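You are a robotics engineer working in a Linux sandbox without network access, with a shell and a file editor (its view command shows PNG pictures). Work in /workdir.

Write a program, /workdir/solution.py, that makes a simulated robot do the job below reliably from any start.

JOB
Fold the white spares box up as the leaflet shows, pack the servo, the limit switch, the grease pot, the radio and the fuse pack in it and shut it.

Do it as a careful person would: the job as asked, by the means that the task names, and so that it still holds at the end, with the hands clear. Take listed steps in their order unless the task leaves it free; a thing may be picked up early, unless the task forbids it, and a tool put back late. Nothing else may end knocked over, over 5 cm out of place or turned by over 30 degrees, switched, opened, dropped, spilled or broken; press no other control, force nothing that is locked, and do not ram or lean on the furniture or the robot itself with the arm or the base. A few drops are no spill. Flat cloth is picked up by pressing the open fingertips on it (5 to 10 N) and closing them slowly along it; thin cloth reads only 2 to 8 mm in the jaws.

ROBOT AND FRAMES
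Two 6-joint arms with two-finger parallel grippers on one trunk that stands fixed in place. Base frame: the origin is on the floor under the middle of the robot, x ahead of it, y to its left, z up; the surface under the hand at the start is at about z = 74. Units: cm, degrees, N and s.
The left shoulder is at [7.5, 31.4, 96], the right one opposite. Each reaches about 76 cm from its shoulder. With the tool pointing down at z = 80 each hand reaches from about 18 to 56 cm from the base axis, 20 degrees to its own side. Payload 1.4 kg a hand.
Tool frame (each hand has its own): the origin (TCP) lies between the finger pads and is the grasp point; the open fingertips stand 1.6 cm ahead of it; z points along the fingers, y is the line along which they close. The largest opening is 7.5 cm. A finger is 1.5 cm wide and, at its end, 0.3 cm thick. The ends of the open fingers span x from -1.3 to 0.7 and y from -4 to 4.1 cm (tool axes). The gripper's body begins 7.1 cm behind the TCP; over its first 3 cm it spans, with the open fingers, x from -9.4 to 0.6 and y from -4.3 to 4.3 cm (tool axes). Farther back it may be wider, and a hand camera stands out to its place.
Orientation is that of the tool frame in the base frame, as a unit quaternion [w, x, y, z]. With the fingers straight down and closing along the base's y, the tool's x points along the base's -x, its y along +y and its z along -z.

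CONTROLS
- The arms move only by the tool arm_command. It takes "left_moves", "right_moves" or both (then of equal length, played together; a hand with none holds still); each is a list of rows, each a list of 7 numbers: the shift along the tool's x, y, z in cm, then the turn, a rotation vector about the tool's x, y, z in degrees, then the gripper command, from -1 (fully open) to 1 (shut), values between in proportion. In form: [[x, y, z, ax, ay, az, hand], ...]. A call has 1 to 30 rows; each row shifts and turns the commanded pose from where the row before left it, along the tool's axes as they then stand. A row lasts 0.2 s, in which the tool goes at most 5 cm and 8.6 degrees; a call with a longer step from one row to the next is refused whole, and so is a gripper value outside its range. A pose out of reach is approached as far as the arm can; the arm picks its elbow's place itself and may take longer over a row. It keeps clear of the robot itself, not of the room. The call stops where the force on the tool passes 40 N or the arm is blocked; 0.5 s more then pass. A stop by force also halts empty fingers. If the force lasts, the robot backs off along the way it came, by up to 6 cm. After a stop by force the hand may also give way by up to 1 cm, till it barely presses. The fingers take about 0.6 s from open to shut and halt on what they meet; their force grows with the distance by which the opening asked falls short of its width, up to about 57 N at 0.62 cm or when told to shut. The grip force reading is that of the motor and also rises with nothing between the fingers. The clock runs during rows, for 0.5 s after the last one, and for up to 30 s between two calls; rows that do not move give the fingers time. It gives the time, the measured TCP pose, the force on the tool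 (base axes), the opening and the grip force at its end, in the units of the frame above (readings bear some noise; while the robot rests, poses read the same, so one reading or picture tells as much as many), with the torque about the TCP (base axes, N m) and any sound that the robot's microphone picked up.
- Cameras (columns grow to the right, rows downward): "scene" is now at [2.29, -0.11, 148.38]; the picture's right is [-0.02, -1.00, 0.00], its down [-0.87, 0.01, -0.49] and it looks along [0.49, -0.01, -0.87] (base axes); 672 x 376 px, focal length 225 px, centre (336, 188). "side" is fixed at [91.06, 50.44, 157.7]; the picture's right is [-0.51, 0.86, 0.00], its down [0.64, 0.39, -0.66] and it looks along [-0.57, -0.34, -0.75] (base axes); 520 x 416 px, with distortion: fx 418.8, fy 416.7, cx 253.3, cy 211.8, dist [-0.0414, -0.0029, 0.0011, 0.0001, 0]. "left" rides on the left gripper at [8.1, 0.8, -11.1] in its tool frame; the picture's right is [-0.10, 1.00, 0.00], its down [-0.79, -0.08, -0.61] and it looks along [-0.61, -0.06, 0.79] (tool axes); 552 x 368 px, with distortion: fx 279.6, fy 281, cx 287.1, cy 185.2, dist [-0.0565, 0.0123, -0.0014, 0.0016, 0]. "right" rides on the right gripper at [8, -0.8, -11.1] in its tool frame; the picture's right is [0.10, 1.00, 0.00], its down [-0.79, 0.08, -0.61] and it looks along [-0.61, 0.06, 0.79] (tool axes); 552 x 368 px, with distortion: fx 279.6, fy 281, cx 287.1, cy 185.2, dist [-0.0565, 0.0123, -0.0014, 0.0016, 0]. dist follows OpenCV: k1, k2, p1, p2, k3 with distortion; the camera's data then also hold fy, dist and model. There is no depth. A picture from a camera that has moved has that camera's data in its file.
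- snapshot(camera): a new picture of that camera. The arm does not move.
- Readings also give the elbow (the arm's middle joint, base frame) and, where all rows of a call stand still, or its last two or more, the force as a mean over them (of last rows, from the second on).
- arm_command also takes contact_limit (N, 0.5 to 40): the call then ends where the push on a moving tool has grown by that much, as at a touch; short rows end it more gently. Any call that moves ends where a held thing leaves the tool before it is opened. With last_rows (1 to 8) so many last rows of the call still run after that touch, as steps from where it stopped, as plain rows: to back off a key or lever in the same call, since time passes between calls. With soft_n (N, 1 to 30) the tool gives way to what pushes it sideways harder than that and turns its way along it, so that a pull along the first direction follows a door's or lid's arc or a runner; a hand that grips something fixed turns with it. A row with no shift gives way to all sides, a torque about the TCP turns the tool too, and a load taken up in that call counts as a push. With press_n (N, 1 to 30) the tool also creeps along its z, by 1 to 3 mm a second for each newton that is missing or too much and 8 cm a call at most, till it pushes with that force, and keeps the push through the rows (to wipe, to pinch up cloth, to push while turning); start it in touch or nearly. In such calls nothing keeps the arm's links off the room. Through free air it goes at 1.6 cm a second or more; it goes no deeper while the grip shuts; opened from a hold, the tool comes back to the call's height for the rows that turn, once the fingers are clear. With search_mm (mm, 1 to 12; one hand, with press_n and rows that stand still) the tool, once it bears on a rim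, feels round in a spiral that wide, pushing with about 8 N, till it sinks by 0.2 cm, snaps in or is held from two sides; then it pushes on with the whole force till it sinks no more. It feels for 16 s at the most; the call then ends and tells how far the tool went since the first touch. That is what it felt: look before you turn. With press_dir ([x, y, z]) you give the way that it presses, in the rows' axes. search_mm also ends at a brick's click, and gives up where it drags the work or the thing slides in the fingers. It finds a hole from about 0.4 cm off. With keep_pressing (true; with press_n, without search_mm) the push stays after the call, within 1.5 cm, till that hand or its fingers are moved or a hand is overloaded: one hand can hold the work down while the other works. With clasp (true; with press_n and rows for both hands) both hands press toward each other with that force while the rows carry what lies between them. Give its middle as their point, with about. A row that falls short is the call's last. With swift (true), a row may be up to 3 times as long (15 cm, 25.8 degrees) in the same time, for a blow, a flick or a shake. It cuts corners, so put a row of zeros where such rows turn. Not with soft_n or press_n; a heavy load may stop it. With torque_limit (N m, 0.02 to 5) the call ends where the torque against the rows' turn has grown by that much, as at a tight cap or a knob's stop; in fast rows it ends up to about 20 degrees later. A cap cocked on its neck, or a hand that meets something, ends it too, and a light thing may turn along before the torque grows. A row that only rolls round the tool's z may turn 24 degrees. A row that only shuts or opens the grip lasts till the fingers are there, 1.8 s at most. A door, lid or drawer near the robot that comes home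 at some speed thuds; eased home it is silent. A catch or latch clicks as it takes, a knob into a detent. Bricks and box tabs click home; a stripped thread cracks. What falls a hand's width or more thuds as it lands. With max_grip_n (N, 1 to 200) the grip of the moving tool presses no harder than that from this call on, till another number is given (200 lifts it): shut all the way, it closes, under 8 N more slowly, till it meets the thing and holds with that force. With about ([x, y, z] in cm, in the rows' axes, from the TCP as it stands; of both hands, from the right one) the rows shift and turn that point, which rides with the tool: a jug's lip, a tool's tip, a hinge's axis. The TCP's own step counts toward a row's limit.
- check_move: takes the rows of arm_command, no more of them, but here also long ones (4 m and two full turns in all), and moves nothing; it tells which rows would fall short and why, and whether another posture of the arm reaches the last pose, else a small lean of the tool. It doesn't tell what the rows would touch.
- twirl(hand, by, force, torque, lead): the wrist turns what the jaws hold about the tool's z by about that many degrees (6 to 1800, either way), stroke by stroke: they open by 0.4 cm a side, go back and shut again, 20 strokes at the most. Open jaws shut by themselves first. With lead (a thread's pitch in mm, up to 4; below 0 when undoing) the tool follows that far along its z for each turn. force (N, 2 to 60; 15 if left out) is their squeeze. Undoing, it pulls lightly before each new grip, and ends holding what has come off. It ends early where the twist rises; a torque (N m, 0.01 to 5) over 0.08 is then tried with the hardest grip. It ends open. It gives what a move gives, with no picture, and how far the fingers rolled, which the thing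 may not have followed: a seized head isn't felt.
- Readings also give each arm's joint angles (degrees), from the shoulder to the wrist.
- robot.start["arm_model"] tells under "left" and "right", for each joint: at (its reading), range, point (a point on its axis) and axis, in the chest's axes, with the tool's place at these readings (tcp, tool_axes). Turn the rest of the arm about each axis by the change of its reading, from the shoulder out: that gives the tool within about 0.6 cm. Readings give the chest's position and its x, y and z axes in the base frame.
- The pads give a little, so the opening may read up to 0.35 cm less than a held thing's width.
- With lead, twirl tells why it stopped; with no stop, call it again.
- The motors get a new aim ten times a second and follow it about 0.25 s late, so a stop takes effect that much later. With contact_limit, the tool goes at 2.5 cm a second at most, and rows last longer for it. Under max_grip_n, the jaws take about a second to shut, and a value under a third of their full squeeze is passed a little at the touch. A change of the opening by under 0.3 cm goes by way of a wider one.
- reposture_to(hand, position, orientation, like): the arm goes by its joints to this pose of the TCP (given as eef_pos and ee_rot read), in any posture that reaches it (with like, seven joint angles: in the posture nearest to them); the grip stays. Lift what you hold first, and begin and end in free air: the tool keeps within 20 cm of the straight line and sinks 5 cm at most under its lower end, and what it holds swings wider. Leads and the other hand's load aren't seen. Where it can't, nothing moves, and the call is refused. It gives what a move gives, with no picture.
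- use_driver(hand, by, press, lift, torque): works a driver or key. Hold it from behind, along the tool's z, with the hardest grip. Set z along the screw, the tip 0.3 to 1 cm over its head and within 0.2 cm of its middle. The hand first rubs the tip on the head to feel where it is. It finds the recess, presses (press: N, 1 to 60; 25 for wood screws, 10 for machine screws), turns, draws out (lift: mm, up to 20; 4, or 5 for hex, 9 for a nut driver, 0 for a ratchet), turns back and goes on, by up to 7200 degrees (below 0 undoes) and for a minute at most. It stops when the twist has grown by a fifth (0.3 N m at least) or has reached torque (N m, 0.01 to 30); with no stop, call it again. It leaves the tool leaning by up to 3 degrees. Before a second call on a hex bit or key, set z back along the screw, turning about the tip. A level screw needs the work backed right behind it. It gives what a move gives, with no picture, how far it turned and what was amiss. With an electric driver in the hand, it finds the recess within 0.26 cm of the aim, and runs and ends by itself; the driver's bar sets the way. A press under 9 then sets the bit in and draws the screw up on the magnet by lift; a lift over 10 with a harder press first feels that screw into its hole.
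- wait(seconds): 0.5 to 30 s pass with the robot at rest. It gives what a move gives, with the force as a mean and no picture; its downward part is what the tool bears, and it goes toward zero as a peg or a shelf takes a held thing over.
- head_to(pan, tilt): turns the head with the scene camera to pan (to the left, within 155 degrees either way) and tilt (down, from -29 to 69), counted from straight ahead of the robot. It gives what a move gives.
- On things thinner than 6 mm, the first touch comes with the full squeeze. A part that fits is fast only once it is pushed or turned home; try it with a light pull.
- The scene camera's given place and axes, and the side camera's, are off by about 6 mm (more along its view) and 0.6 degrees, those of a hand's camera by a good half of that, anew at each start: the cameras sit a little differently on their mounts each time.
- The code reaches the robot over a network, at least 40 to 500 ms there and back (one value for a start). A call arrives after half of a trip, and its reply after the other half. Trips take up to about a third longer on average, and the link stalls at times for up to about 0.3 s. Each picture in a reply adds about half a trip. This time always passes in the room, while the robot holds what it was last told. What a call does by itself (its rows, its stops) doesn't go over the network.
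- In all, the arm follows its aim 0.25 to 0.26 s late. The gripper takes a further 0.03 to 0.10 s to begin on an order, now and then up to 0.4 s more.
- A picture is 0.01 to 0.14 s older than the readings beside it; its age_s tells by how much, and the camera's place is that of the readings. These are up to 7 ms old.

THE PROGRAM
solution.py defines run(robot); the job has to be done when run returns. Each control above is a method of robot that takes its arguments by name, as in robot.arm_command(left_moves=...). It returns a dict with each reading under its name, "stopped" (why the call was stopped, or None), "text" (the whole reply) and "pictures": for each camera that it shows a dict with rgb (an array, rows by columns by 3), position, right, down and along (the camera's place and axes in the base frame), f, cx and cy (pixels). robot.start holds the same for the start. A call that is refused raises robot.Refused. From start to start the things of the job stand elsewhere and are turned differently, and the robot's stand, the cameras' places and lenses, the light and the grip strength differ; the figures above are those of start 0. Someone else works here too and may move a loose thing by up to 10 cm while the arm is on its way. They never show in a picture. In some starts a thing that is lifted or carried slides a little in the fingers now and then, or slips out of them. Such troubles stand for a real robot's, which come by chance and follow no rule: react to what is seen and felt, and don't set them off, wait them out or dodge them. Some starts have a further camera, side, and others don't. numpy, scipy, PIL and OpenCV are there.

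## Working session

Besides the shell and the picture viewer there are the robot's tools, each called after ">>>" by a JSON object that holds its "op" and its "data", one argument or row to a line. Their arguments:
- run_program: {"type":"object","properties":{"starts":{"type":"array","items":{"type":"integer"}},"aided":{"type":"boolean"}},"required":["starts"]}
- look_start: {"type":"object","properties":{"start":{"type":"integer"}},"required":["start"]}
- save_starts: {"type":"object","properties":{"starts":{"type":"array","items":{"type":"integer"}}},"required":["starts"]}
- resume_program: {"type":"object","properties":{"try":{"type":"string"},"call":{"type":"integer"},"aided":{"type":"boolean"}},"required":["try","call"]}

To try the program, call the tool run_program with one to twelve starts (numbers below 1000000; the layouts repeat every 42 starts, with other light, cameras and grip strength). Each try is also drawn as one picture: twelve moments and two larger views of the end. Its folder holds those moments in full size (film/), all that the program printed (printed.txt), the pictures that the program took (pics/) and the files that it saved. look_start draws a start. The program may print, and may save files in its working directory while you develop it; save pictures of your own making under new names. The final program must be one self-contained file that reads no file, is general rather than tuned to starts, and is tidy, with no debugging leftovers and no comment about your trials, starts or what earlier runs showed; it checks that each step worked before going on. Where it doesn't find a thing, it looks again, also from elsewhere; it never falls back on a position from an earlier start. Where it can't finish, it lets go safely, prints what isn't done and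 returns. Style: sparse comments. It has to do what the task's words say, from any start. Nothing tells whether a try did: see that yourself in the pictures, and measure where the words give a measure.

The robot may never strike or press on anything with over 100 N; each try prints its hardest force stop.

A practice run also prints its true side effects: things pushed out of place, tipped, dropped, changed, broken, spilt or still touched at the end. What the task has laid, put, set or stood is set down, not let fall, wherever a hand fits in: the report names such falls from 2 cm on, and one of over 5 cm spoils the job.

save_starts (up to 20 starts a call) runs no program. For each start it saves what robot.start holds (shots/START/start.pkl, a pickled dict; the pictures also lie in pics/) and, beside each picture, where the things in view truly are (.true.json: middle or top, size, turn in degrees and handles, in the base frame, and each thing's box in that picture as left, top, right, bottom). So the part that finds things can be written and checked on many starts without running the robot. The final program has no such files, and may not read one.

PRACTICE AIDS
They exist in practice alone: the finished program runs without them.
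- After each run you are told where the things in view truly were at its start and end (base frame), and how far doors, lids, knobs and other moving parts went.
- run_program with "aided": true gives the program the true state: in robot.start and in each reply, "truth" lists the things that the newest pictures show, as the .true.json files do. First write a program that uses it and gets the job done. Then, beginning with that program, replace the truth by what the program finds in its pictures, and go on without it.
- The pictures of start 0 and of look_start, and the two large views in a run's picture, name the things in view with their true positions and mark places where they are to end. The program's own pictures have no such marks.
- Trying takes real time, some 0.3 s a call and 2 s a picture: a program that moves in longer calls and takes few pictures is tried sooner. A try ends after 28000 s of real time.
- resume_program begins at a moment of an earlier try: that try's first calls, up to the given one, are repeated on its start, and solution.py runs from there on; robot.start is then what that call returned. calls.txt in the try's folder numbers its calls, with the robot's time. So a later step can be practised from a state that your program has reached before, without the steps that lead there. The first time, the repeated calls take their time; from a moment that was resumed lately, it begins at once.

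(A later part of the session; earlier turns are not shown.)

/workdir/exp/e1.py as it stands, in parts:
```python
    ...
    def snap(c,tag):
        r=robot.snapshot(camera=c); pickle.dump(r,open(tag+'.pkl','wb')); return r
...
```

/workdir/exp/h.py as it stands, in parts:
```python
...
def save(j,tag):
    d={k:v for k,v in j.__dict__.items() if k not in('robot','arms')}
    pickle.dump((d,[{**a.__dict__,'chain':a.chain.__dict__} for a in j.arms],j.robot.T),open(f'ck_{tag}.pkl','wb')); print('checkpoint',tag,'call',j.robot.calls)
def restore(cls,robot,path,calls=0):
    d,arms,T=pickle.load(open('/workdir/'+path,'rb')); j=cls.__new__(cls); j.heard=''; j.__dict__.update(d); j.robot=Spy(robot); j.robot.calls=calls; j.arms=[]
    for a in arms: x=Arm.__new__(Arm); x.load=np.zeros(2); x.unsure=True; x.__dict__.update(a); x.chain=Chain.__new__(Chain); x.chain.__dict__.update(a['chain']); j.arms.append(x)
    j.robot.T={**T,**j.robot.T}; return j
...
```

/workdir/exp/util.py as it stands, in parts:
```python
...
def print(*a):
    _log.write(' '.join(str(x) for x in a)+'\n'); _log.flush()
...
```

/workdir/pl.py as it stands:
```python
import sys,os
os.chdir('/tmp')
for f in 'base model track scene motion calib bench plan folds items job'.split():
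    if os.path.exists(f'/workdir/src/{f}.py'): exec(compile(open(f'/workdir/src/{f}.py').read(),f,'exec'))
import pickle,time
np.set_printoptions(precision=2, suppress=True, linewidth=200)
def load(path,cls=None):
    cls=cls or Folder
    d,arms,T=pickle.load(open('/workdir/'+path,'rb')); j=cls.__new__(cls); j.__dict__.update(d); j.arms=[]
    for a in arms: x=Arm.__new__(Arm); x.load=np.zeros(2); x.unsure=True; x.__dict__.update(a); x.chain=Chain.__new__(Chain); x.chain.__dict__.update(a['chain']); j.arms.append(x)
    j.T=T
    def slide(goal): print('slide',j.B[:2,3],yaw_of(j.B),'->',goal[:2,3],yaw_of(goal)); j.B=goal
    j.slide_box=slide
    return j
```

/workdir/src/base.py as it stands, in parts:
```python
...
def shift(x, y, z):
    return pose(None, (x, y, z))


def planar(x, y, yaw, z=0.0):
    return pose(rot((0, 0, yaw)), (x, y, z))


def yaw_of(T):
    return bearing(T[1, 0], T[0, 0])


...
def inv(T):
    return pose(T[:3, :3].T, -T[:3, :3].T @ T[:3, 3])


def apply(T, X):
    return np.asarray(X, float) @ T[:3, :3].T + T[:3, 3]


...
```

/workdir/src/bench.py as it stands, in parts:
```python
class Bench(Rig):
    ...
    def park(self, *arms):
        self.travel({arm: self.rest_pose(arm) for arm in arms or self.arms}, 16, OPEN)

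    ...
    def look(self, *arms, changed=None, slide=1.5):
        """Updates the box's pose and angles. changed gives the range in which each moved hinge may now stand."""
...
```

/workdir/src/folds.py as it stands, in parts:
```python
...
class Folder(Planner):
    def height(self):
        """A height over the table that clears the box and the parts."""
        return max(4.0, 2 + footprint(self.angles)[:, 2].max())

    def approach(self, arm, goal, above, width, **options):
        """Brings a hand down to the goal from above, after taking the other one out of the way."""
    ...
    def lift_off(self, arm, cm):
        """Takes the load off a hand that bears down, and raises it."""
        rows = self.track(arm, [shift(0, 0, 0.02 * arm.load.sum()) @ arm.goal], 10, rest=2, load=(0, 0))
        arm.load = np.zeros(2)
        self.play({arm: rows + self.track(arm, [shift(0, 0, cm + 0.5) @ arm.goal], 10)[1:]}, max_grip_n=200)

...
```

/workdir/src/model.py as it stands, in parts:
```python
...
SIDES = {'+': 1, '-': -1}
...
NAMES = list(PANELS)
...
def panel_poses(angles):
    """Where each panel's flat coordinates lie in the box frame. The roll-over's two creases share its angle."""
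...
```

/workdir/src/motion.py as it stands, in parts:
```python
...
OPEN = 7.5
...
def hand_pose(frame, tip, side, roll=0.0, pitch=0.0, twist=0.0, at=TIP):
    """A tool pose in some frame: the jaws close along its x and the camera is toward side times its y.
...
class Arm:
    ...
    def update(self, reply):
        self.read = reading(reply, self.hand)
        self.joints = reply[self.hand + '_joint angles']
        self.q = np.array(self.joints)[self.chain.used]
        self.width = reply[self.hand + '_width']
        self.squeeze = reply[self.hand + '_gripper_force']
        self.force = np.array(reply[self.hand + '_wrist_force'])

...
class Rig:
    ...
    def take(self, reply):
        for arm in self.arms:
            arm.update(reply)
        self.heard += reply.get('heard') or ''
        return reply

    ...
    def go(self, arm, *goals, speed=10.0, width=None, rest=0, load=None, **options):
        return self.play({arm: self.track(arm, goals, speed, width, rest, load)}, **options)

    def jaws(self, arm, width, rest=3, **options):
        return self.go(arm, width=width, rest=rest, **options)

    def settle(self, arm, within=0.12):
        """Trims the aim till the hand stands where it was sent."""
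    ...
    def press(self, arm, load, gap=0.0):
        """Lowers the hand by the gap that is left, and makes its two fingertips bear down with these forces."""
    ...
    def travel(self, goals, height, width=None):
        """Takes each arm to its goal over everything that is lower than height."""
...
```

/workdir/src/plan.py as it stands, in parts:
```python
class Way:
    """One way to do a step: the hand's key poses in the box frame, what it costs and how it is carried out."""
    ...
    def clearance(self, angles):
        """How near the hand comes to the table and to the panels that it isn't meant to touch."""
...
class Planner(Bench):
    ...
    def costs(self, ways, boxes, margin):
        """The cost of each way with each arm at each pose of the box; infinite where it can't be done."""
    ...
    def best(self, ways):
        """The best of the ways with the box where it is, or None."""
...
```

>>> {"op": "resume_program", "data": {
  "try": "053_start13",
  "call": 518,
  "aided": true
}}

```text
start 13: the program ran to its end; ended at 1212 s after 219 calls; force stops 3, the hardest at 52 N; side effects: none; picture: runs/057_start13/film.png
truly, at the start (base frame, cm): white spares box middle [41.7, 1.5, 74.1], turned 18.0 degrees; servo middle [62.0, -21.9, 75.0], turned 0.0 degrees; white spares box inside top [41.7, 1.7, 74.3], turned 18.0 degrees; limit switch middle [46.9, -24.4, 74.9], turned -113.0 degrees; grease pot middle [27.3, -25.6, 75.2], turned -82.0 degrees; radio middle [28.4, 48.6, 75.0], turned -118.0 degrees; fuse pack middle [50.3, 37.4, 75.1], turned 163.0 degrees; white spares box left front ear middle [34.8, -13.0, 74.1], turned to -0.0 degrees (shut 90.0, open 0.0); white spares box wall top middle [46.1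, -12.2, 74.1], turned to -0.0 degrees (shut 90.0, open 0.0); white spares box inner wall middle [47.0, -14.8, 74.1], turned to 0.0 degrees (shut 90.0, open 0.0); white spares box front wall middle [45.3, -9.5, 74.1], turned to -0.0 degrees (shut 90.0, open 0.0); white spares box left side middle [31.2, -1.8, 74.1], turned to 0.0 degrees (shut 90.0, open 0.0); line sensor middle [34.0, -36.5, 75.8], turned -90.0 degrees; long spacer middle [45.0, -36.4, 76.3], turned -90.0 degrees; white spares box lid flap middle [31.6, 33.3, 74.1], turned to 0.0 degrees (shut 90.0, open 0.0); white spares box right front ear middle [55.9, -6.3, 74.1], turned to -0.0 degrees (shut 90.0, open 0.0)
truly, at the end (base frame, cm): white spares box middle [37.9, 0.5, 74.2], turned -21.0 degrees; servo middle [62.0, -21.9, 75.0], turned 0.0 degrees; white spares box inside top [37.9, 0.6, 74.3], turned -21.0 degrees; limit switch middle [46.9, -24.4, 74.9], turned -113.0 degrees; grease pot middle [27.3, -25.6, 75.2], turned -82.0 degrees; radio middle [28.4, 48.6, 75.0], turned -118.0 degrees; fuse pack middle [50.3, 38.0, 75.1], turned 169.0 degrees; battery cell middle [33.5, -48.0, 75.7], turned -90.0 degrees; gear motor middle [33.0, -54.5, 75.9], turned -90.0 degrees; battery cell middle [33.5, -42.5, 75.7], turned -90.0 degrees; line sensor middle [34.0, -36.5, 75.8], turned -90.0 degrees; parts board middle [38.5, -46.5, 75.0], turned -90.0 degrees; rover wheel middle [44.0, -55.5, 77.6], turned -172.0 degrees; long spacer middle [45.0, -49.0, 76.3], turned -90.0 degrees; long spacer middle [45.0, -44.8, 76.3], turned -90.0 degrees; long spacer middle [45.0, -40.6, 76.3], turned -90.0 degrees
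truly, parts that move: white spares box left front ear turns from 90 (shut) to 0 (open) degrees: -0 at the start, -2.8 to 135.2 on the way, 89.6 at the end; white spares box wall top turns from 90 (shut) to 0 (open) degrees: -0 at the start, -4.6 to 79.5 on the way, 77.9 at the end; white spares box inner wall turns from 90 (shut) to 0 (open) degrees: 0 at the start, -0.1 to 126.1 on the way, 101 at the end; white spares box front wall turns from 90 (shut) to 0 (open) degrees: -0 at the start, -1.7 to 92 on the way, 89.6 at the end; white spares box left side turns from 90 (shut) to 0 (open) degrees: 0 at the start, 0 to 135.8 on the way, 88.6 at the end; white spares box lid flap turns from 90 (shut) to 0 (open) degrees: 0 at the start, 0 to 152.5 on the way, 90.5 at the end; white spares box right front ear turns from 90 (shut) to 0 (open) degrees: -0 at the start, -2.6 to 127.3 on the way, 89.6 at the end; white spares box lid turns from 90 (shut) to 0 (open) degrees: 0 at the start, -1.1 to 0.8 on the way, 0.1 at the end
```

```bash
cd /workdir; ./lg; cut -c1-120 runs/057_start13/trace.txt | grep -v -E 'travel|approach|lift_off|pin_aim' | head -120
```

```text
/workdir/runs/057_start13
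[519 1041r] look   B=(40.1,1.4,-26.4) true(41.1,1.3,-27) share 0.93
89.6 77.9 Tue Dec 22 12:59:38 2026
[530 1064r] look right  B=(36.7,1.3,-21.3) true(37.7,1.1,-22) share 0.78
[550 1114r] look left wing+ B=(36.8,1.1,-21.2) true(37.7,1.0,-22) wing+=17/11 share 0.90
   !! 562 stopped in row 1 (left hand): the force on the tool passed its limit at 40 N (the readings are from after the  []
[566 1144r] look left wing+ B=(36.5,1.2,-20.3) true(37.4,1.0,-21) wing+=45/30 share 0.87
[586 1186r] look left wing+ B=(37.3,0.9,-19.9) true(38.2,0.8,-20) wing+=86/86 share 0.91
checkpoint wing+ call 586
[606 1218r] look left wing- B=(37.0,0.7,-20.0) true(38.2,0.7,-21) wing+=87/86 wing-=15/11 share 0.87
   !! 613 stopped in row 2 (left hand): the force on the tool passed its limit at 40 N (the readings are from after the  []
[617 1234r] look left wing- B=(37.2,1.0,-20.1) true(38.1,0.7,-21) wing+=87/86 wing-=18/11 share 0.83
[633 1265r] look left wing- B=(37.2,0.6,-20.8) true(38.2,0.4,-21) wing+=87/86 wing-=43/38 share 0.86
[653 1301r] look left wing- B=(37.2,0.7,-21.1) true(38.2,0.5,-22) wing+=87/86 wing-=70/70 share 0.90
[673 1335r] look left wing- B=(37.0,0.8,-20.9) true(38.0,0.6,-21) wing+=88/86 wing-=87/86 share 0.84
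checkpoint wing- call 673
[694 1376r] look left flap B=(36.9,0.6,-20.8) true(37.9,0.3,-21) flap=22/24 wing+=87/86 wing-=86/86 share 0.83
[713 1413r] look left flap B=(36.8,0.7,-20.9) true(37.9,0.5,-21) flap=79/79 wing+=87/86 wing-=87/86 share 0.86
[733 1445r] look left flap B=(36.9,0.7,-20.7) true(37.9,0.5,-21) flap=91/90 wing+=88/86 wing-=87/86 share 0.87
checkpoint flap call 733
[736 1449r] look   B=(36.9,0.6,-20.8) true(37.9,0.5,-21) flap=90/90? wing+=87/86? wing-=85/86? share 0.89
checkpoint flaps call 737
Tue Dec 22 13:06:27 2026
524 slide_box<choose       0?,-0?,-0 |r p0.6,-28.8,2.62 e0.1,0.2,-0.2 w0.23 g53 F4,8,4 
525 slide_box<choose       0?,-0?,-0 |r p-1.8,-29.6,2.68 e0.7,0.3,-0.1 w0.23 g53 F6,7,4 
526 slide_box<choose       0?,-0?,-0 |r p-2.2,-29.7,2.68 e0.8,0.2,-0.1 w0.23 g53 F6,7,4 
527 let_go<slide_box       0?,-0?,-0 |r p0.6,-28.9,2.66 e0.9,0.1,-0.1 w2.51 g0 F4,5,-1 
528 let_go<slide_box       0?,-0?,-0 |r p0.1,-28.9,6.61 e0.4,0.1,-0.7 w2.51 g0 F1,1,-3 
537 press<set_down         0,0,-0 |l p0.9,-0.8,-0.07 e0.0,-0.0,-0.1 w7.48 g0 F-3,-1,2 
538 press<set_down         0,0,-0 |l p0.8,-0.9,-0.50 e-0.1,-0.1,-0.4 w7.48 g0 F-4,0,11 
539 set_down<sweep         2,0,-0 |l p0.8,-0.9,-0.44 e0.4,-0.1,-0.3 w6.26 g2 F-1,-1,11 
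540 press<set_down         2,0,-0 |l p0.5,-0.9,-0.92 e0.2,-0.1,-0.5 w6.26 g2 F1,-2,25 
541 roll_to<prise          0,0,-0 |l p0.5,-0.9,-0.98 e-0.4,-0.1,-0.5 w6.27 g14 F-3,-1,26 
542 roll_to<prise          10,0,-0 |l p0.5,-0.9,-0.62 e-0.5,-0.1,-0.5 w6.22 g12 F3,-2,26 
543 roll_to<prise          19,0,-0 |l p0.4,-0.9,-0.31 e-0.5,-0.1,-0.5 w6.15 g8 F1,-1,27 
544 roll_to<prise          29,0,-0 |l p0.2,-0.9,-0.06 e-0.6,-0.1,-0.6 w6.01 g10 F-1,-2,28 
545 roll_to<prise          11,0,-0 |l p-0.3,-0.9,0.04 e-0.9,-0.1,-0.9 w4.95 g0 F-4,-2,28 
546 sweep<raise_flap       11,0,-0 |l p-0.3,-0.9,0.05 e-0.9,-0.1,-0.9 w4.95 g0 F-4,-1,28 
547 sweep<raise_flap       11,0,-0 |l p1.1,-0.9,-0.19 e-0.1,-0.1,-0.4 w6.55 g0 F-3,-0,14 
556 press<set_down         11,0,-0 |l p0.9,-0.8,0.17 e-0.0,0.0,0.2 w7.37 g0 F-12,-1,1 
557 press<set_down         11,0,-0 |l p0.7,-0.9,-0.76 e-0.2,-0.1,-0.3 w7.30 g0 F-7,0,23 
558 roll_to<roll_up        13,0,-0 |l p0.4,-0.9,-0.87 e0.1,-0.1,-0.3 w6.67 g7 F4,-0,24 
559 roll_to<roll_up        32,0,-0 |l p0.1,-0.9,-0.27 e-0.1,-0.1,-0.3 w6.44 g8 F3,-1,25 
560 roll_to<roll_up        48,0,-0 |l p-0.4,-0.9,0.24 e-0.2,-0.1,-0.3 w6.13 g4 F-2,-2,26 
561 roll_to<roll_up        64,0,-0 |l p-0.6,-0.9,0.77 e0.1,-0.1,-0.1 w5.22 g4 F-2,-2,22 
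562 roll_to<roll_up        52,0,-0 |l p-0.0,-0.9,1.25 e1.3,-0.1,0.3 w4.91 g2 F0,-1,6 |r p-1.4,-73.1,23.00 e-0.1,-0.0,-0.
563 sweep<raise_flap       30,0,-0 |l p0.8,-0.8,1.96 e0.8,0.1,0.7 w6.92 g0 F1,-0,4 
571 press<set_down         29,0,-0 |l p0.1,-0.9,-0.01 e-0.0,-0.1,-0.0 w7.42 g0 F-5,1,2 
572 press<set_down         29,0,-0 |l p-0.1,-1.1,-0.83 e-0.2,-0.3,-0.4 w7.42 g0 F-6,-1,26 
573 roll_to<roll_up        32,0,-0 |l p-0.4,-1.0,-0.89 e0.2,-0.2,-0.4 w7.06 g10 F5,-1,28 
574 roll_to<roll_up        58,0,-0 |l p-0.9,-1.0,-0.25 e0.2,-0.2,-0.4 w6.33 g9 F1,-0,27 
575 roll_to<roll_up        91,0,-0 |l p-2.0,-0.9,0.04 e-0.1,-0.1,-0.4 w4.83 g1 F-2,-2,28 
576 roll_to<roll_up        110,0,-0 |l p-2.3,-0.9,0.20 e-0.2,-0.1,-0.6 w3.84 g0 F-6,-4,27 
577 roll_to<roll_up        120,0,-0 |l p-2.6,-1.0,0.62 e-0.1,-0.2,-0.4 w3.48 g0 F-4,-1,22 
578 roll_to<roll_up        126,0,-0 |l p-2.7,-1.1,0.54 e0.5,-0.3,-0.1 w2.93 g0 F1,-1,12 
579 roll_to<roll_up        133,0,-0 |l p-2.9,-1.2,0.26 e0.5,-0.4,-0.0 w2.40 g0 F-1,-0,18 
580 roll_to<roll_up        142,0,-0 |l p-2.8,-1.2,0.04 e0.7,-0.4,0.2 w1.89 g0 F-8,-0,24 
581 roll_to<roll_up        148,0,-0 |l p-2.6,-1.1,-0.18 e1.1,-0.3,0.2 w1.58 g0 F-4,-1,23 
582 sweep<raise_flap       149,0,-0 |l p-2.6,-1.1,-0.18 e1.1,-0.3,0.2 w1.58 g0 F-4,-1,21 
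583 sweep<raise_flap       86,0,-0 |l p1.4,-0.9,0.06 e1.1,-0.1,-0.2 w7.42 g0 F-3,-1,12 
591 press<set_down         1,0,-0 |l p0.9,-3.3,-0.01 e0.0,-0.1,-0.0 w7.48 g0 F3,2,2 
592 press<set_down         1,0,-0 |l p1.1,-3.5,-0.34 e0.2,-0.3,-0.2 w7.48 g0 F-4,-2,5 
593 press<set_down         1,0,-0 |l p1.1,-3.4,-0.38 e0.2,-0.2,-0.1 w7.48 g0 F-2,-0,10 
594 set_down<sweep         2,0,-0 |l p1.0,-3.3,-0.37 e0.6,-0.1,-0.1 w6.29 g4 F8,1,9 
595 press<set_down         1,0,-0 |l p1.2,-3.3,-0.70 e0.8,-0.1,-0.1 w6.29 g5 F5,-0,29 
596 press<set_down         1,0,-0 |l p1.2,-3.2,-0.63 e0.8,-0.0,-0.2 w6.29 g5 F5,-3,28 
597 roll_to<prise          0,0,-0 |l p1.6,-3.2,-0.67 e0.6,0.0,-0.3 w5.88 g12 F-1,-3,26 
598 roll_to<prise          9,0,-0 |l p1.3,-3.3,-0.28 e0.5,-0.1,-0.2 w5.85 g9 F4,-3,25 
599 roll_to<prise          18,0,-0 |l p1.2,-3.3,0.07 e0.5,-0.1,-0.2 w5.75 g12 F3,-3,25 
600 roll_to<prise          28,0,-0 |l p1.1,-3.4,0.43 e0.5,-0.2,-0.1 w5.55 g10 F2,0,23 
601 roll_to<prise          11,0,-0 |l p0.8,-3.3,0.70 e0.5,-0.1,0.0 w5.36 g0 F0,-1,21 
602 sweep<raise_flap       11,0,-0 |l p0.7,-3.3,0.64 e0.4,-0.1,-0.0 w5.00 g0 F1,-1,21 
603 sweep<raise_flap       11,0,-0 |l p1.9,-3.3,0.04 e0.7,-0.1,-0.2 w6.58 g0 F-2,-2,11 
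611 press<set_down         11,0,-0 |l p0.8,0.8,0.03 e-0.1,-0.0,0.0 w7.39 g0 F0,-0,4 
612 press<set_down         11,0,-0 |l p1.6,1.0,-0.68 e0.7,0.2,-0.2 w7.35 g0 F-6,1,28 
613 roll_to<roll_up        11,0,-0 |l p1.2,0.8,-0.32 e0.8,0.0,0.0 w6.76 g0 F-3,1,12 STOP 
614 sweep<raise_flap       11,0,-0 |l p0.7,0.8,-0.14 e-0.4,0.0,0.2 w7.49 g0 F-1,-0,2 
622 press<set_down         11,0,-0 |l p0.8,0.8,0.03 e-0.1,-0.0,0.0 w7.50 g0 F-1,0,2 
623 press<set_down         11,0,-0 |l p1.6,0.9,-0.80 e0.7,0.1,-0.3 w7.47 g0 F-5,1,28 
624 roll_to<roll_up        12,0,-0 |l p1.3,0.9,-0.77 e1.0,0.1,-0.4 w6.68 g11 F6,1,28 
625 roll_to<roll_up        28,0,-0 |l p1.0,1.0,-0.02 e0.8,0.2,-0.2 w6.50 g8 F3,-1,28 
626 roll_to<roll_up        43,0,-0 |l p0.6,1.0,0.59 e0.7,0.2,-0.1 w6.25 g8 F3,-2,23 
627 roll_to<roll_up        58,0,-0 |l p0.2,1.1,0.96 e0.7,0.3,-0.0 w5.79 g6 F-2,-1,21 
628 roll_to<roll_up        73,0,-0 |l p-0.2,1.0,1.24 e0.6,0.2,0.2 w5.19 g4 F-0,-1,20 
629 sweep<raise_flap       60,0,-0 |l p0.4,1.1,1.14 e1.3,0.3,0.1 w4.30 g4 F1,-1,14 
630 sweep<raise_flap       38,0,-0 |l p2.5,1.0,0.28 e1.7,0.2,0.0 w7.21 g0 F1,3,19 
636 press<set_down         38,0,-0 |l p0.2,-3.2,0.08 e-0.0,0.0,0.1 w7.27 g0 F0,-0,4 
637 press<set_down         38,0,-0 |l p0.9,-2.8,-0.74 e0.7,0.4,-0.3 w7.21 g0 F-5,1,30 
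638 press<set_down         38,0,-0 |l p0.8,-2.8,-0.60 e0.6,0.4,-0.3 w7.21 g0 F-6,1,27 
639 roll_to<roll_up        45,0,-0 |l p0.3,-2.8,-0.56 e0.8,0.4,-0.4 w6.08 g6 F3,4,28 
640 roll_to<roll_up        75,0,-0 |l p-0.6,-2.7,-0.08 e0.2,0.5,-0.4 w4.68 g3 F2,1,23 
641 roll_to<roll_up        91,0,-0 |l p-1.0,-2.6,0.21 e0.5,0.6,-0.3 w4.20 g0 F1,-1,24 
642 roll_to<roll_up        98,0,-0 |l p-1.3,-2.6,0.58 e0.7,0.6,-0.1 w4.13 g0 F0,-0,25 
643 roll_to<roll_up        108,0,-0 |l p-1.6,-2.6,0.82 e0.6,0.6,0.0 w3.77 g0 F-1,-0,22 
644 roll_to<roll_up        111,0,-0 |l p-1.7,-2.7,0.77 e1.1,0.5,0.2 w3.44 g0 F-6,-0,19 
645 roll_to<roll_up        116,0,-0 |l p-1.8,-2.6,0.58 e1.2,0.6,0.3 w2.99 g0 F1,-1,23 
646 roll_to<roll_up        121,0,-0 |l p-1.7,-2.7,0.42 e1.5,0.5,0.4 w2.55 g0 F-6,-1,23 
647 roll_to<roll_up        126,0,-0 |l p-1.5,-2.8,0.20 e1.8,0.4,0.5 w2.24 g3 F-5,0,25 
648 roll_to<roll_up        121,0,-0 |l p-1.3,-2.7,0.13 e2.0,0.5,0.5 w2.12 g4 F-5,1,26 
649 sweep<raise_flap       121,0,-0 |l p-1.3,-2.7,0.13 e2.0,0.5,0.5 w2.12 g4 F-4,1,24 
650 sweep<raise_flap       70,0,-0 |l p1.5,-2.8,0.30 e1.2,0.4,-0.1 w7.47 g0 F0,3,13 
657 press<set_down         70,0,-0 |l p-1.3,-3.2,0.07 e-0.0,-0.0,0.1 w7.52 g0 F1,0,3 
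658 press<set_down         70,0,-0 |l p-0.6,-2.9,-0.72 e0.6,0.3,-0.3 w7.46 g0 F-2,3,28 
659 roll_to<roll_up        75,0,-0 |l p-1.2,-2.9,-0.82 e0.9,0.3,-0.4 w5.91 g3 F5,2,30 
660 roll_to<roll_up        86,0,-0 |l p-1.5,-2.8,-0.08 e0.9,0.4,-0.3 w5.83 g0 F3,2,28 
661 roll_to<roll_up        93,0,-0 |l p-1.7,-2.7,0.50 e0.9,0.5,-0.2 w5.81 g0 F1,0,25 
662 roll_to<roll_up        105,0,-0 |l p-2.3,-2.7,0.89 e0.5,0.5,-0.2 w5.32 g0 F0,-1,23 
663 roll_to<roll_up        114,0,-0 |l p-2.8,-2.8,1.16 e0.4,0.4,-0.1 w4.85 g0 F-1,-1,23 
664 roll_to<roll_up        116,0,-0 |l p-2.8,-2.8,1.15 e1.0,0.4,0.1 w4.65 g0 F1,-1,20 
665 roll_to<roll_up        124,0,-0 |l p-2.9,-2.7,0.95 e1.1,0.5,0.3 w4.00 g0 F2,-1,22 
666 roll_to<roll_up        132,0,-0 |l p-2.9,-2.8,0.69 e1.4,0.4,0.4 w3.36 g0 F-6,0,22 
667 roll_to<roll_up        143,0,-0 |l p-2.8,-2.8,0.37 e1.7,0.4,0.4 w2.89 g0 F-5,0,23 
668 roll_to<roll_up        146,0,-0 |l p-2.6,-2.9,0.27 e1.8,0.3,0.5 w2.73 g0 F-5,0,25 
669 sweep<raise_flap       146,0,-0 |l p-2.7,-2.9,0.27 e1.8,0.3,0.5 w2.73 g0 F-5,-1,25 
670 sweep<raise_flap       86,0,-0 |l p-0.1,-3.0,0.27 e1.1,0.2,0.0 w7.45 g0 F0,4,18 
679 press<set_down         0,0,-0 |l p0.8,4.0,0.11 e0.1,0.0,0.1 w7.48 g0 F0,2,2 
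680 press<set_down         0,0,-0 |l p0.7,4.0,-0.42 e-0.1,0.0,-0.3 w7.48 g0 F0,-0,5 
681 press<set_down         0,0,-0 |l p0.7,4.0,-0.47 e-0.1,0.0,-0.2 w7.48 g0 F0,-1,8 
682 set_down<sweep         2,0,-0 |l p0.5,4.0,-0.41 e0.3,-0.0,-0.1 w6.42 g4 F1,4,7 
683 press<set_down         1,-0,-0 |l p0.4,4.3,-0.81 e0.2,0.3,-0.2 w6.72 g0 F4,1,27 
684 roll_to<prise          1,0,-0 |l p0.6,4.2,-0.78 e-0.3,0.2,-0.2 w6.35 g12 F-2,-1,25 
685 roll_to<prise          9,-0,-0 |l p0.4,4.3,-0.52 e-0.3,0.3,-0.3 w6.36 g10 F4,-4,25 
686 roll_to<prise          20,-0,-0 |l p0.2,4.3,-0.15 e-0.4,0.3,-0.2 w6.25 g13 F2,-4,27 
687 roll_to<prise          30,-0,-0 |l p0.1,4.3,0.16 e-0.4,0.3,-0.2 w6.12 g14 F0,-3,26 
688 roll_to<prise          39,-0,-0 |l p-0.1,4.3,0.46 e-0.5,0.3,-0.3 w5.95 g6 F1,-1,28 
689 roll_to<prise          48,0,-0 |l p-0.3,4.2,0.72 e-0.4,0.2,-0.3 w5.57 g2 F0,-2,26 
690 sweep<raise_flap       48,0,-0 |l p-0.2,4.2,0.75 e-0.4,0.2,-0.3 w5.57 g2 F1,1,27 
691 sweep<raise_flap       24,-0,-0 |l p1.0,4.1,-0.05 e0.1,0.1,-0.1 w6.78 g0 F-2,5,11 
699 press<set_down         24,-0,0 |l p0.8,3.9,0.06 e0.1,-0.1,0.1 w7.38 g0 F-2,4,2 
700 press<set_down         24,-0,-0 |l p0.9,4.1,-0.70 e0.2,0.1,-0.2 w7.37 g0 F0,-4,23 
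701 roll_to<roll_up        24,-0,-0 |l p0.4,4.1,-0.74 e0.3,0.1,-0.2 w6.45 g7 F1,-1,24 
702 roll_to<roll_up        46,-0,-0 |l p-0.0,4.2,-0.17 e0.1,0.2,-0.2 w5.94 g6 F2,-2,26 
703 roll_to<roll_up        66,-0,-0 |l p-0.5,4.2,0.31 e0.1,0.2,-0.2 w5.37 g5 F2,-2,25 
704 roll_to<roll_up        98,-0,-0 |l p-1.3,4.0,0.45 e-0.2,0.0,-0.4 w3.77 g0 F2,-0,24 
705 roll_to<roll_up        118,-0,-0 |l p-1.9,4.0,0.49 e-0.1,-0.0,-0.3 w2.89 g0 F2,0,26 
706 roll_to<roll_up        123,-0,-0 |l p-2.2,3.9,0.34 e0.6,-0.1,0.1 w2.47 g0 F4,-3,22 
707 roll_to<roll_up        130,-0,-0 |l p-2.3,3.9,0.21 e0.7,-0.1,0.2 w2.04 g0 F5,-0,24 
708 roll_to<roll_up        138,-0,-0 |l p-2.3,3.9,0.05 e0.8,-0.1,0.3 w1.64 g0 F1,-0,24 
709 sweep<raise_flap       138,-0,-0 |l p-2.3,3.9,0.05 e0.8,-0.1,0.3 w1.64 g0 F1,-1,24 
710 sweep<raise_flap       79,-0,-0 |l p1.1,4.0,0.08 e0.4,-0.0,-0.2 w7.36 g0 F-1,6,7 
717 press<set_down         79,0,-0 |l p-1.7,4.0,0.09 e0.0,-0.0,0.1 w7.37 g0 F-0,2,4 
718 press<set_down         79,0,-0 |l p-1.6,4.1,-0.69 e0.1,0.1,-0.3 w7.36 g0 F-0,-0,24 
719 roll_to<roll_up        79,0,-0 |l p-2.3,4.3,-0.74 e0.2,0.3,-0.2 w6.38 g0 F3,-3,24 
```

View /workdir/runs/057_start13/film.png

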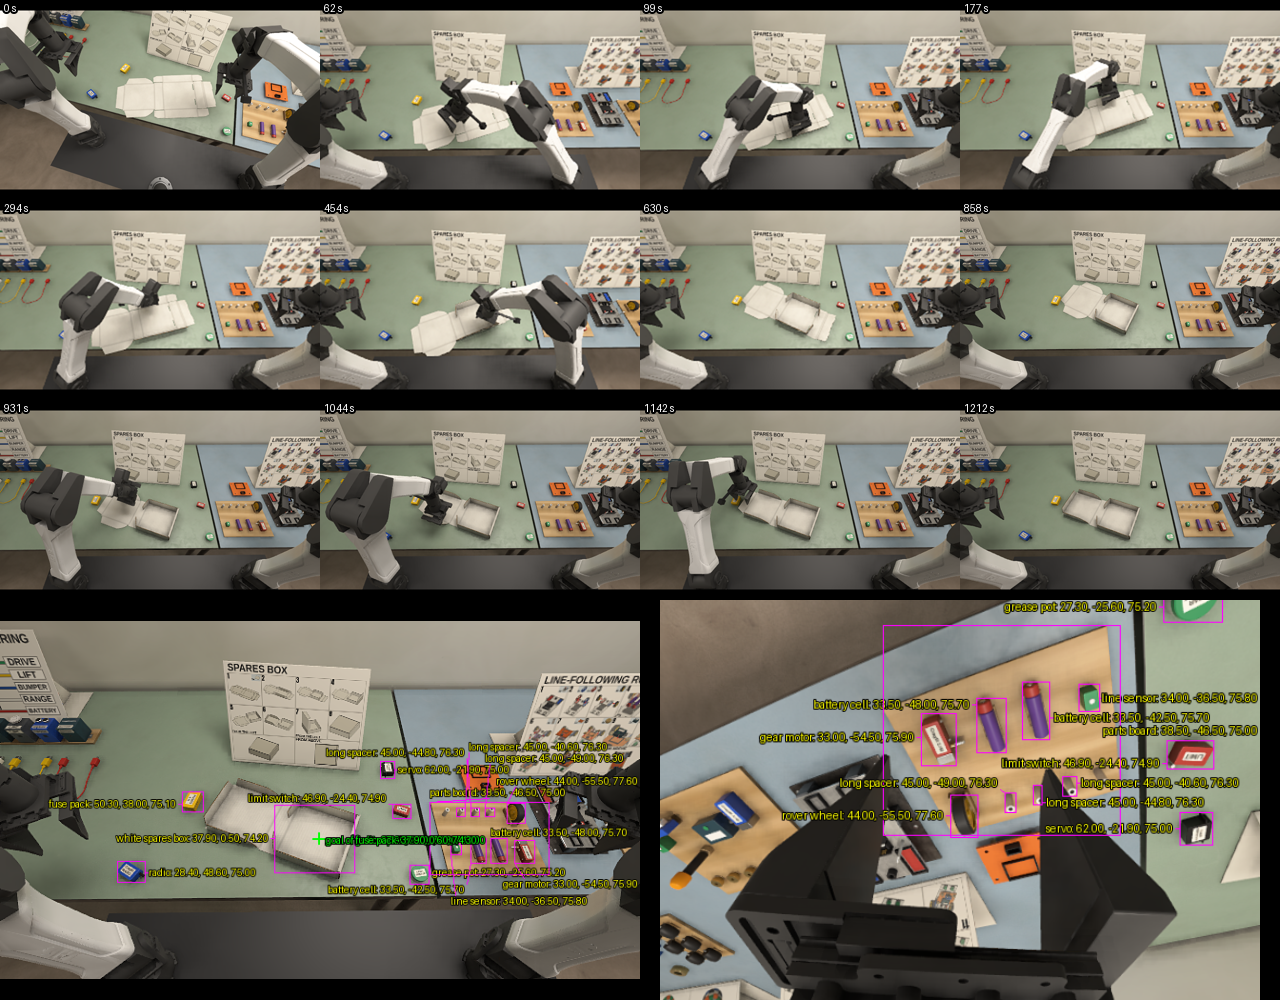

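```bash
cd /workdir && cat > /tmp/t1.py <<'E'
exec(open('/workdir/pl.py').read())
j=load('runs/057_start13/ck_flaps.pkl'); L,R=j.arms
print(j.B[:2,3],yaw_of(j.B),j.angles,j.edge,j.loose)
LID=NAMES.index('lid')
def lidT(b,l): return panel_poses({'back':b,'lid':l})[LID]
for B in (j.B, planar(42,8,-20,74), planar(42,8,0,74),planar(42,12,15,74)):
  print('box',B[:2,3],yaw_of(B))
  for c,s in SIDES.items():
    for v in (19.5,23,27):
        for side in (1,-1):
            out=[]
            for lean in (0,15,30,45):
                g=hand_pose(np.eye(4),(s*8.3,v,2.3),side,0,lean*side)
                w=Way(0,[g],3.0,['wing'+c]); cl=w.clearance(j.angles)
                Ts=np.arange(0,150,5); P=np.array([B@lidT(.55*T,.45*T)@g for T in Ts])
                room=L.room(P,3.0); ok=room>3
                out.append(f"{lean}: cl{cl:.1f} T{Ts[np.argmin(ok)]-5 if not ok.all() else 145}")
            print(c,v,side,' | '.join(out))
E
python3 /tmp/t1.py
```

```text
[36.88  0.63] -20.753858817338557 {'front': np.float64(88.71586570146091), 'roll': np.float64(179.99955845299638), 'back': 0.1, 'lid': 0.0, 'flap': np.float64(89.58969440334289), 'side+': np.float64(90.7972879584721), 'front ear+': np.float64(90.0), 'back ear+': np.float64(74.38660075716894), 'wing+': np.float64(87.37276518152349), 'side-': np.float64(86.95928449320547), 'front ear-': np.float64(90.0038383267883), 'back ear-': np.float64(64.74741208495884), 'wing-': np.float64(84.92321714190606)} 21.5 {'servo': array([ 62. , -21.9,  75. ]), 'limit switch': array([ 46.9, -24.4,  74.9]), 'grease pot': array([ 27.3, -25.6,  75.2]), 'radio': array([28.4, 48.6, 75. ]), 'fuse pack': array([50.3, 37.4, 75.1])}
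box [36.88  0.63] -20.753858817338557
+ 19.5 1 0: cl4.2 T40 | 15: cl6.2 T50 | 30: cl3.6 T60 | 45: cl1.4 T70
+ 19.5 -1 0: cl5.9 T45 | 15: cl3.0 T55 | 30: cl0.7 T70 | 45: cl0.0 T-5
+ 23 1 0: cl6.3 T45 | 15: cl6.2 T50 | 30: cl4.6 T60 | 45: cl3.3 T-5
+ 23 -1 0: cl3.8 T45 | 15: cl1.6 T55 | 30: cl0.0 T-5 | 45: cl0.0 T-5
+ 27 1 0: cl3.8 T45 | 15: cl3.2 T50 | 30: cl2.3 T55 | 45: cl1.2 T-5
+ 27 -1 0: cl1.2 T45 | 15: cl0.2 T55 | 30: cl0.0 T-5 | 45: cl0.0 T-5
- 19.5 1 0: cl3.4 T65 | 15: cl5.5 T75 | 30: cl3.6 T85 | 45: cl1.4 T-5
- 19.5 -1 0: cl5.9 T45 | 15: cl3.0 T55 | 30: cl0.7 T65 | 45: cl0.0 T80
- 23 1 0: cl5.4 T65 | 15: cl6.2 T75 | 30: cl4.6 T85 | 45: cl3.3 T-5
- 23 -1 0: cl3.8 T45 | 15: cl1.6 T55 | 30: cl0.0 T70 | 45: cl0.0 T80
- 27 1 0: cl3.8 T60 | 15: cl3.2 T70 | 30: cl2.3 T-5 | 45: cl1.2 T-5
- 27 -1 0: cl1.2 T50 | 15: cl0.2 T60 | 30: cl0.0 T70 | 45: cl0.0 T80
box [42.  8.] -20.0
+ 19.5 1 0: cl4.2 T50 | 15: cl6.2 T60 | 30: cl3.6 T-5 | 45: cl1.4 T-5
+ 19.5 -1 0: cl5.9 T-5 | 15: cl3.0 T-5 | 30: cl0.7 T-5 | 45: cl0.0 T-5
+ 23 1 0: cl6.3 T50 | 15: cl6.2 T-5 | 30: cl4.6 T-5 | 45: cl3.3 T-5
+ 23 -1 0: cl3.8 T-5 | 15: cl1.6 T-5 | 30: cl0.0 T-5 | 45: cl0.0 T-5
+ 27 1 0: cl3.8 T55 | 15: cl3.2 T-5 | 30: cl2.3 T-5 | 45: cl1.2 T-5
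+ 27 -1 0: cl1.2 T-5 | 15: cl0.2 T-5 | 30: cl0.0 T-5 | 45: cl0.0 T-5
- 19.5 1 0: cl3.4 T75 | 15: cl5.5 T85 | 30: cl3.6 T-5 | 45: cl1.4 T-5
- 19.5 -1 0: cl5.9 T60 | 15: cl3.0 T70 | 30: cl0.7 T80 | 45: cl0.0 T95
- 23 1 0: cl5.4 T70 | 15: cl6.2 T85 | 30: cl4.6 T-5 | 45: cl3.3 T-5
- 23 -1 0: cl3.8 T60 | 15: cl1.6 T70 | 30: cl0.0 T80 | 45: cl0.0 T90
- 27 1 0: cl3.8 T70 | 15: cl3.2 T-5 | 30: cl2.3 T-5 | 45: cl1.2 T-5
- 27 -1 0: cl1.2 T65 | 15: cl0.2 T75 | 30: cl0.0 T80 | 45: cl0.0 T-5
box [42.  8.] 0.0
+ 19.5 1 0: cl4.2 T40 | 15: cl6.2 T50 | 30: cl3.6 T60 | 45: cl1.4 T70
+ 19.5 -1 0: cl5.9 T40 | 15: cl3.0 T55 | 30: cl0.7 T65 | 45: cl0.0 T75
+ 23 1 0: cl6.3 T40 | 15: cl6.2 T50 | 30: cl4.6 T60 | 45: cl3.3 T70
+ 23 -1 0: cl3.8 T45 | 15: cl1.6 T55 | 30: cl0.0 T65 | 45: cl0.0 T75
+ 27 1 0: cl3.8 T45 | 15: cl3.2 T50 | 30: cl2.3 T55 | 45: cl1.2 T65
+ 27 -1 0: cl1.2 T45 | 15: cl0.2 T50 | 30: cl0.0 T60 | 45: cl0.0 T65
- 19.5 1 0: cl3.4 T60 | 15: cl5.5 T70 | 30: cl3.6 T80 | 45: cl1.4 T95
- 19.5 -1 0: cl5.9 T30 | 15: cl3.0 T45 | 30: cl0.7 T55 | 45: cl0.0 T65
- 23 1 0: cl5.4 T60 | 15: cl6.2 T70 | 30: cl4.6 T80 | 45: cl3.3 T-5
- 23 -1 0: cl3.8 T35 | 15: cl1.6 T45 | 30: cl0.0 T55 | 45: cl0.0 T70
- 27 1 0: cl3.8 T55 | 15: cl3.2 T65 | 30: cl2.3 T75 | 45: cl1.2 T-5
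- 27 -1 0: cl1.2 T40 | 15: cl0.2 T50 | 30: cl0.0 T60 | 45: cl0.0 T70
box [42. 12.] 14.999999999999998
+ 19.5 1 0: cl4.2 T40 | 15: cl6.2 T50 | 30: cl3.6 T65 | 45: cl1.4 T75
+ 19.5 -1 0: cl5.9 T30 | 15: cl3.0 T40 | 30: cl0.7 T55 | 45: cl0.0 T65
+ 23 1 0: cl6.3 T45 | 15: cl6.2 T50 | 30: cl4.6 T60 | 45: cl3.3 T70
+ 23 -1 0: cl3.8 T35 | 15: cl1.6 T45 | 30: cl0.0 T55 | 45: cl0.0 T70
+ 27 1 0: cl3.8 T45 | 15: cl3.2 T50 | 30: cl2.3 T60 | 45: cl1.2 T65
+ 27 -1 0: cl1.2 T40 | 15: cl0.2 T50 | 30: cl0.0 T60 | 45: cl0.0 T70
- 19.5 1 0: cl3.4 T55 | 15: cl5.5 T65 | 30: cl3.6 T75 | 45: cl1.4 T90
- 19.5 -1 0: cl5.9 T15 | 15: cl3.0 T30 | 30: cl0.7 T40 | 45: cl0.0 T50
- 23 1 0: cl5.4 T55 | 15: cl6.2 T65 | 30: cl4.6 T75 | 45: cl3.3 T85
- 23 -1 0: cl3.8 T25 | 15: cl1.6 T35 | 30: cl0.0 T45 | 45: cl0.0 T55
- 27 1 0: cl3.8 T55 | 15: cl3.2 T60 | 30: cl2.3 T70 | 45: cl1.2 T-5
- 27 -1 0: cl1.2 T30 | 15: cl0.2 T40 | 30: cl0.0 T50 | 45: cl0.0 T-5
```

```bash
cd /workdir && cat > src/lid.py <<'E'


def lid_pose(back, lid):
    return panel_poses({'back': back, 'lid': lid})[NAMES.index('lid')]


def hoisting_ways(arm):
    """The hand takes a wing, leaning back, and turns with the lid as it raises it."""
    ways = []
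    for (c, s), v, side, lean, most in itertools.product(SIDES.items(), (19.5, 23), (1, -1), (0, 15, 28, 38), (65, 75, 85, 95)):
        grip = hand_pose(np.eye(4), (s * 8.3, v, 2.3), side, 0, lean * side)
        poses = [lid_pose(0.55 * a, 0.45 * a) @ grip for a in np.linspace(0, most, 5)] + [shift(0, 0, 3) @ grip]
        ways.append(Way((95 - most) / 5, poses, 3.0, ['wing' + c], only=arm, fixed=[0, -1], most=most))
    return ways


def closing_tips(start):
    """For each stage of shutting the lid, the point on its outside that the fingertips push, and the lid's slope."""
    slopes = np.arange(start, 181, 6.0)
    backs, reaches = np.interp(slopes, (0, 120, 180), (0, 68, 88)), np.interp(slopes, (50, 120, 180), (14, 12, 15.5))
    return [(apply(lid_pose(b, a - b), (0, 14.04 + r, -0.1)), a) for a, b, r in zip(slopes, backs, reaches)]


def closing_ways(arm, start):
    ways = []
    for side, first, last, u in itertools.product((-1,), (50, 42), (0, 15, 30), (-3, 0, 3)):
        poses = [hand_pose(np.eye(4), tip + (u, 0, 0), side, 0, side * np.interp(a, (70, 170), (first, last)))
                 for tip, a in closing_tips(start)]
        ways.append(Way(abs(u) / 3 + (50 - first) / 8 + abs(last - 15) / 15, poses, 5.0, NAMES, only=arm, fixed=[0]))
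    return ways


def backstop_ways(arm):
    """The open fingertips stand before the front wall, the hand leaning away from it."""
    ways = []
    for u, (side, lean) in itertools.product((-2, 0, 2), ((1, 34), (1, 42), (-1, 50))):
        T = hand_pose(np.eye(4), (u, -9.9, 2.2), side, 0, -side * lean)
        ways.append(Way(abs(u) / 2, [T, shift(0, -2, 4) @ T], OPEN, NAMES, only=arm))
    return ways
E
sed -i 's#$(ls src/items.py#$(ls src/lid.py src/items.py#' b2; sed -i "s/plan folds items job/plan folds lid items job/" pl.py; cat b; cat b2
cat > /tmp/t1.py <<'E'
exec(open('/workdir/pl.py').read())
j=load('runs/057_start13/ck_flaps.pkl'); L,R=j.arms
j.loose={}
for name,ws in (('hoist',hoisting_ways(L)),('close',closing_ways(L,36)),('stop',backstop_ways(R))):
    ws=[w for w in ws if w.clearance(j.angles)>0.7]; w=j.best(ws); print(name,len(ws),w and (w.cost,w.poses[0][:3,3],w.poses[0][:3,2],w.poses[-1][:3,2]))
    for yaw in (-30,-15,0,15,30):
        boxes=np.array([planar(x,y,yaw,74) for x in (34,38,42,46,50) for y in (-10,-5,0,5,10,15)])
        c=j.costs(ws,boxes,3).min((1,2)).reshape(5,6)
        print(yaw,' / '.join(''.join('.' if not np.isfinite(v) else str(min(9,int(v))) for v in r) for r in c))
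E
python3 /tmp/t1.py
```

```text
#!/bin/bash
cd /workdir; out=""; for f in "$@"; do out="$out $f"; done; cat $out > solution.py; python3 -m py_compile solution.py
#!/bin/bash
cd /workdir; ./b src/{base,model,track,scene,motion,calib,bench,plan,folds}.py $(ls src/lid.py src/items.py src/job.py 2>/dev/null) exp/h.py "$@"
hoist 104 (0.0, array([-8.3 , 20.28,  3.62]), array([ 0.  , -0.62, -0.79]), array([ 0.  , -0.62, -0.79]))
-30 436332 / 442420 / 444212 / 542221 / .55544
-15 642444 / 642234 / 653234 / 864242 / .64442
0 764323 / 864322 / .65423 / .86422 / ..6544
15 ..7643 / ..8643 / ..6642 / ..7654 / ...664
30 ..7654 / ...665 / ....76 / ....75 / ....76
close 18 (1.0, array([ 0.  , 26.37, 10.88]), array([-0.  , -0.67, -0.74]), array([-0.  , -0.26, -0.97]))
-30 44.... / ...... / ...... / ...... / ......
-15 ..423. / ..22.. / .33... / .5.... / ......
0 .....2 / ....42 / ....32 / ....34 / ...54.
15 ...... / ...... / ...... / ...... / ......
30 ...... / ...... / ...... / ...... / ......
stop 9 (0.0, array([  0.  , -10.94,   3.33]), array([-0.  ,  0.77, -0.64]), array([-0.  ,  0.77, -0.64]))
-30 3..311 / 011000 / 000000 / 000000 / 000000
-15 000000 / 000000 / 000000 / 000000 / 000000
0 000000 / 000000 / 000000 / 000000 / 000000
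15 000000 / 000000 / 000000 / 000000 / 111112
30 000000 / 000000 / 21111. / ...... / ......
```

```bash
cd /workdir && cat > exp/e31.py <<'E'
@guarded
def run(robot):
    j=restore(Folder,robot,'runs/057_start13/ck_flaps.pkl',737); L,R=j.arms
    for a in j.arms: a.update(j.robot.last); a.busy=False
    j.loose={}
    j.look(slide=2.5); print(time.ctime())
    j.watch=('back','lid','flap','wing+','wing-','back ear+','back ear-'); j.frame=np.eye(4)
    way=j.best([w for w in hoisting_ways(L) if w.clearance(j.angles)>0.7]); print(way.most,way.poses[0][:3,3])
    j.approach(L,j.B@way.poses[0],3,3.0)
    j.jaws(L,0,rest=4,max_grip_n=200)
    grip=inv(j.B)@L.goal
    for a in np.linspace(0,way.most,7)[1:]:
        j.go(L,j.B@lid_pose(.55*a,.45*a)@grip,speed=6)
    j.take(j.robot.wait(seconds=5)); snap(j,'side','scene')
    j.go(L,*[j.B@lid_pose(.55*a,.45*a)@grip for a in np.linspace(way.most,0.6*way.most,5)[1:]],speed=6)
    j.jaws(L,2.5,rest=2); j.go(L,L.goal@shift(0,0,-4))
    j.park(L)
    j.look(changed={'back':(0,60),'lid':(0,60)},slide=2.5); snap(j,'side')
    save(j,'hoisted')
    ws=closing_ways(L,j.angles['back']+j.angles['lid']-6); way=j.best(ws); print('close',way and way.cost)
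    stop=j.best(backstop_ways(R))
    j.approach(R,j.B@stop.poses[0],4,OPEN); R.busy=True
    P=j.B@way.poses
    back=P[0]@shift(0,0,-6)
    j.travel({L:back},j.height()+1,5.0)
    j.go(L,P[0],speed=5); j.settle(L)
    for k,T in enumerate(P[1:]):
        j.go(L,T,speed=5)
        if k%5==4: snap(j,'side')
    snap(j,'side','scene')
    j.press(L,(4,4),0.3)
    j.take(j.robot.wait(seconds=5)); snap(j,'side','scene')
    j.lift_off(L,6); j.take(j.robot.wait(seconds=3)); snap(j,'side','scene'); print(time.ctime())
E
./b2 exp/e31.py
```

```text
(no output)
```

>>> {"op": "resume_program", "data": {
  "try": "057_start13",
  "call": 737,
  "aided": true
}}

```text
start 13: the program ran to its end; ended at 1321 s after 79 calls; force stops 2, the hardest at 40 N; side effects: spares front is still touched; picture: runs/058_start13/film.png
truly, at the start (base frame, cm): white spares box middle [41.7, 1.5, 74.1], turned 18.0 degrees; servo middle [62.0, -21.9, 75.0], turned 0.0 degrees; white spares box inside top [41.7, 1.7, 74.3], turned 18.0 degrees; limit switch middle [46.9, -24.4, 74.9], turned -113.0 degrees; grease pot middle [27.3, -25.6, 75.2], turned -82.0 degrees; radio middle [28.4, 48.6, 75.0], turned -118.0 degrees; fuse pack middle [50.3, 37.4, 75.1], turned 163.0 degrees; white spares box left front ear middle [34.8, -13.0, 74.1], turned to -0.0 degrees (shut 90.0, open 0.0); white spares box wall top middle [46.1, -12.2, 74.1], turned to -0.0 degrees (shut 90.0, open 0.0); white spares box inner wall middle [47.0, -14.8, 74.1], turned to 0.0 degrees (shut 90.0, open 0.0); white spares box front wall middle [45.3, -9.5, 74.1], turned to -0.0 degrees (shut 90.0, open 0.0); white spares box left side middle [31.2, -1.8, 74.1], turned to 0.0 degrees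 (shut 90.0, open 0.0); line sensor middle [34.0, -36.5, 75.8], turned -90.0 degrees; long spacer middle [45.0, -36.4, 76.3], turned -90.0 degrees; white spares box lid flap middle [31.6, 33.3, 74.1], turned to 0.0 degrees (shut 90.0, open 0.0); white spares box right front ear middle [55.9, -6.3, 74.1], turned to -0.0 degrees (shut 90.0, open 0.0)
truly, at the end (base frame, cm): white spares box middle [39.0, 0.2, 74.2], turned -20.0 degrees; servo middle [62.0, -21.9, 75.0], turned 0.0 degrees; white spares box inside top [39.0, 0.3, 74.4], turned -20.0 degrees; limit switch middle [46.9, -24.4, 74.9], turned -113.0 degrees; grease pot middle [27.3, -25.6, 75.2], turned -82.0 degrees; radio middle [28.4, 48.6, 75.0], turned -118.0 degrees; fuse pack middle [50.3, 38.0, 75.1], turned 169.0 degrees; white spares box front wall middle [35.8, -8.5, 76.6], turned to 89.6 degrees (shut 90.0, open 0.0); white spares box inner wall middle [36.1, -7.8, 76.8], turned to 102.3 degrees (shut 90.0, open 0.0); white spares box wall top middle [36.0, -8.2, 79.1], turned to 76.6 degrees (shut 90.0, open 0.0); white spares box left side middle [30.8, 3.1, 76.7], turned to 88.5 degrees (shut 90.0, open 0.0); white spares box right side middle [47.1, -2.8, 76.7], turned to 89.7 degrees (shut 90.0, open 0.0); white spares box right back ear middle [47.9, 7.1, 76.7], turned to 75.0 degrees (shut 90.0, open 0.0); white spares box left back ear middle [36.5, 11.6, 76.8], turned to 65.8 degrees (shut 90.0, open 0.0); white spares box back wall middle [42.9, 11.1, 74.2], turned to -1.7 degrees (shut 90.0, open 0.0); line sensor middle [34.0, -36.5, 75.8], turned -90.0 degrees
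truly, parts that move: white spares box left front ear turns from 90 (shut) to 0 (open) degrees: -0 at the start, -0 to 89.6 on the way, 89.6 at the end; white spares box wall top turns from 90 (shut) to 0 (open) degrees: -0 at the start, -0 to 77.9 on the way, 76.6 at the end; white spares box inner wall turns from 90 (shut) to 0 (open) degrees: 0 at the start, 0 to 102.3 on the way, 102.3 at the end; white spares box front wall turns from 90 (shut) to 0 (open) degrees: -0 at the start, -0 to 89.6 on the way, 89.6 at the end; white spares box left side turns from 90 (shut) to 0 (open) degrees: 0 at the start, 0 to 88.8 on the way, 88.5 at the end; white spares box lid flap turns from 90 (shut) to 0 (open) degrees: 0 at the start, 0 to 152.5 on the way, 90.7 at the end; white spares box right front ear turns from 90 (shut) to 0 (open) degrees: -0 at the start, -0 to 89.6 on the way, 89.6 at the end; white spares box right side turns from 90 (shut) to 0 (open) degrees: 88.8 at the start, 88.8 to 91 on the way, 89.7 at the end
```

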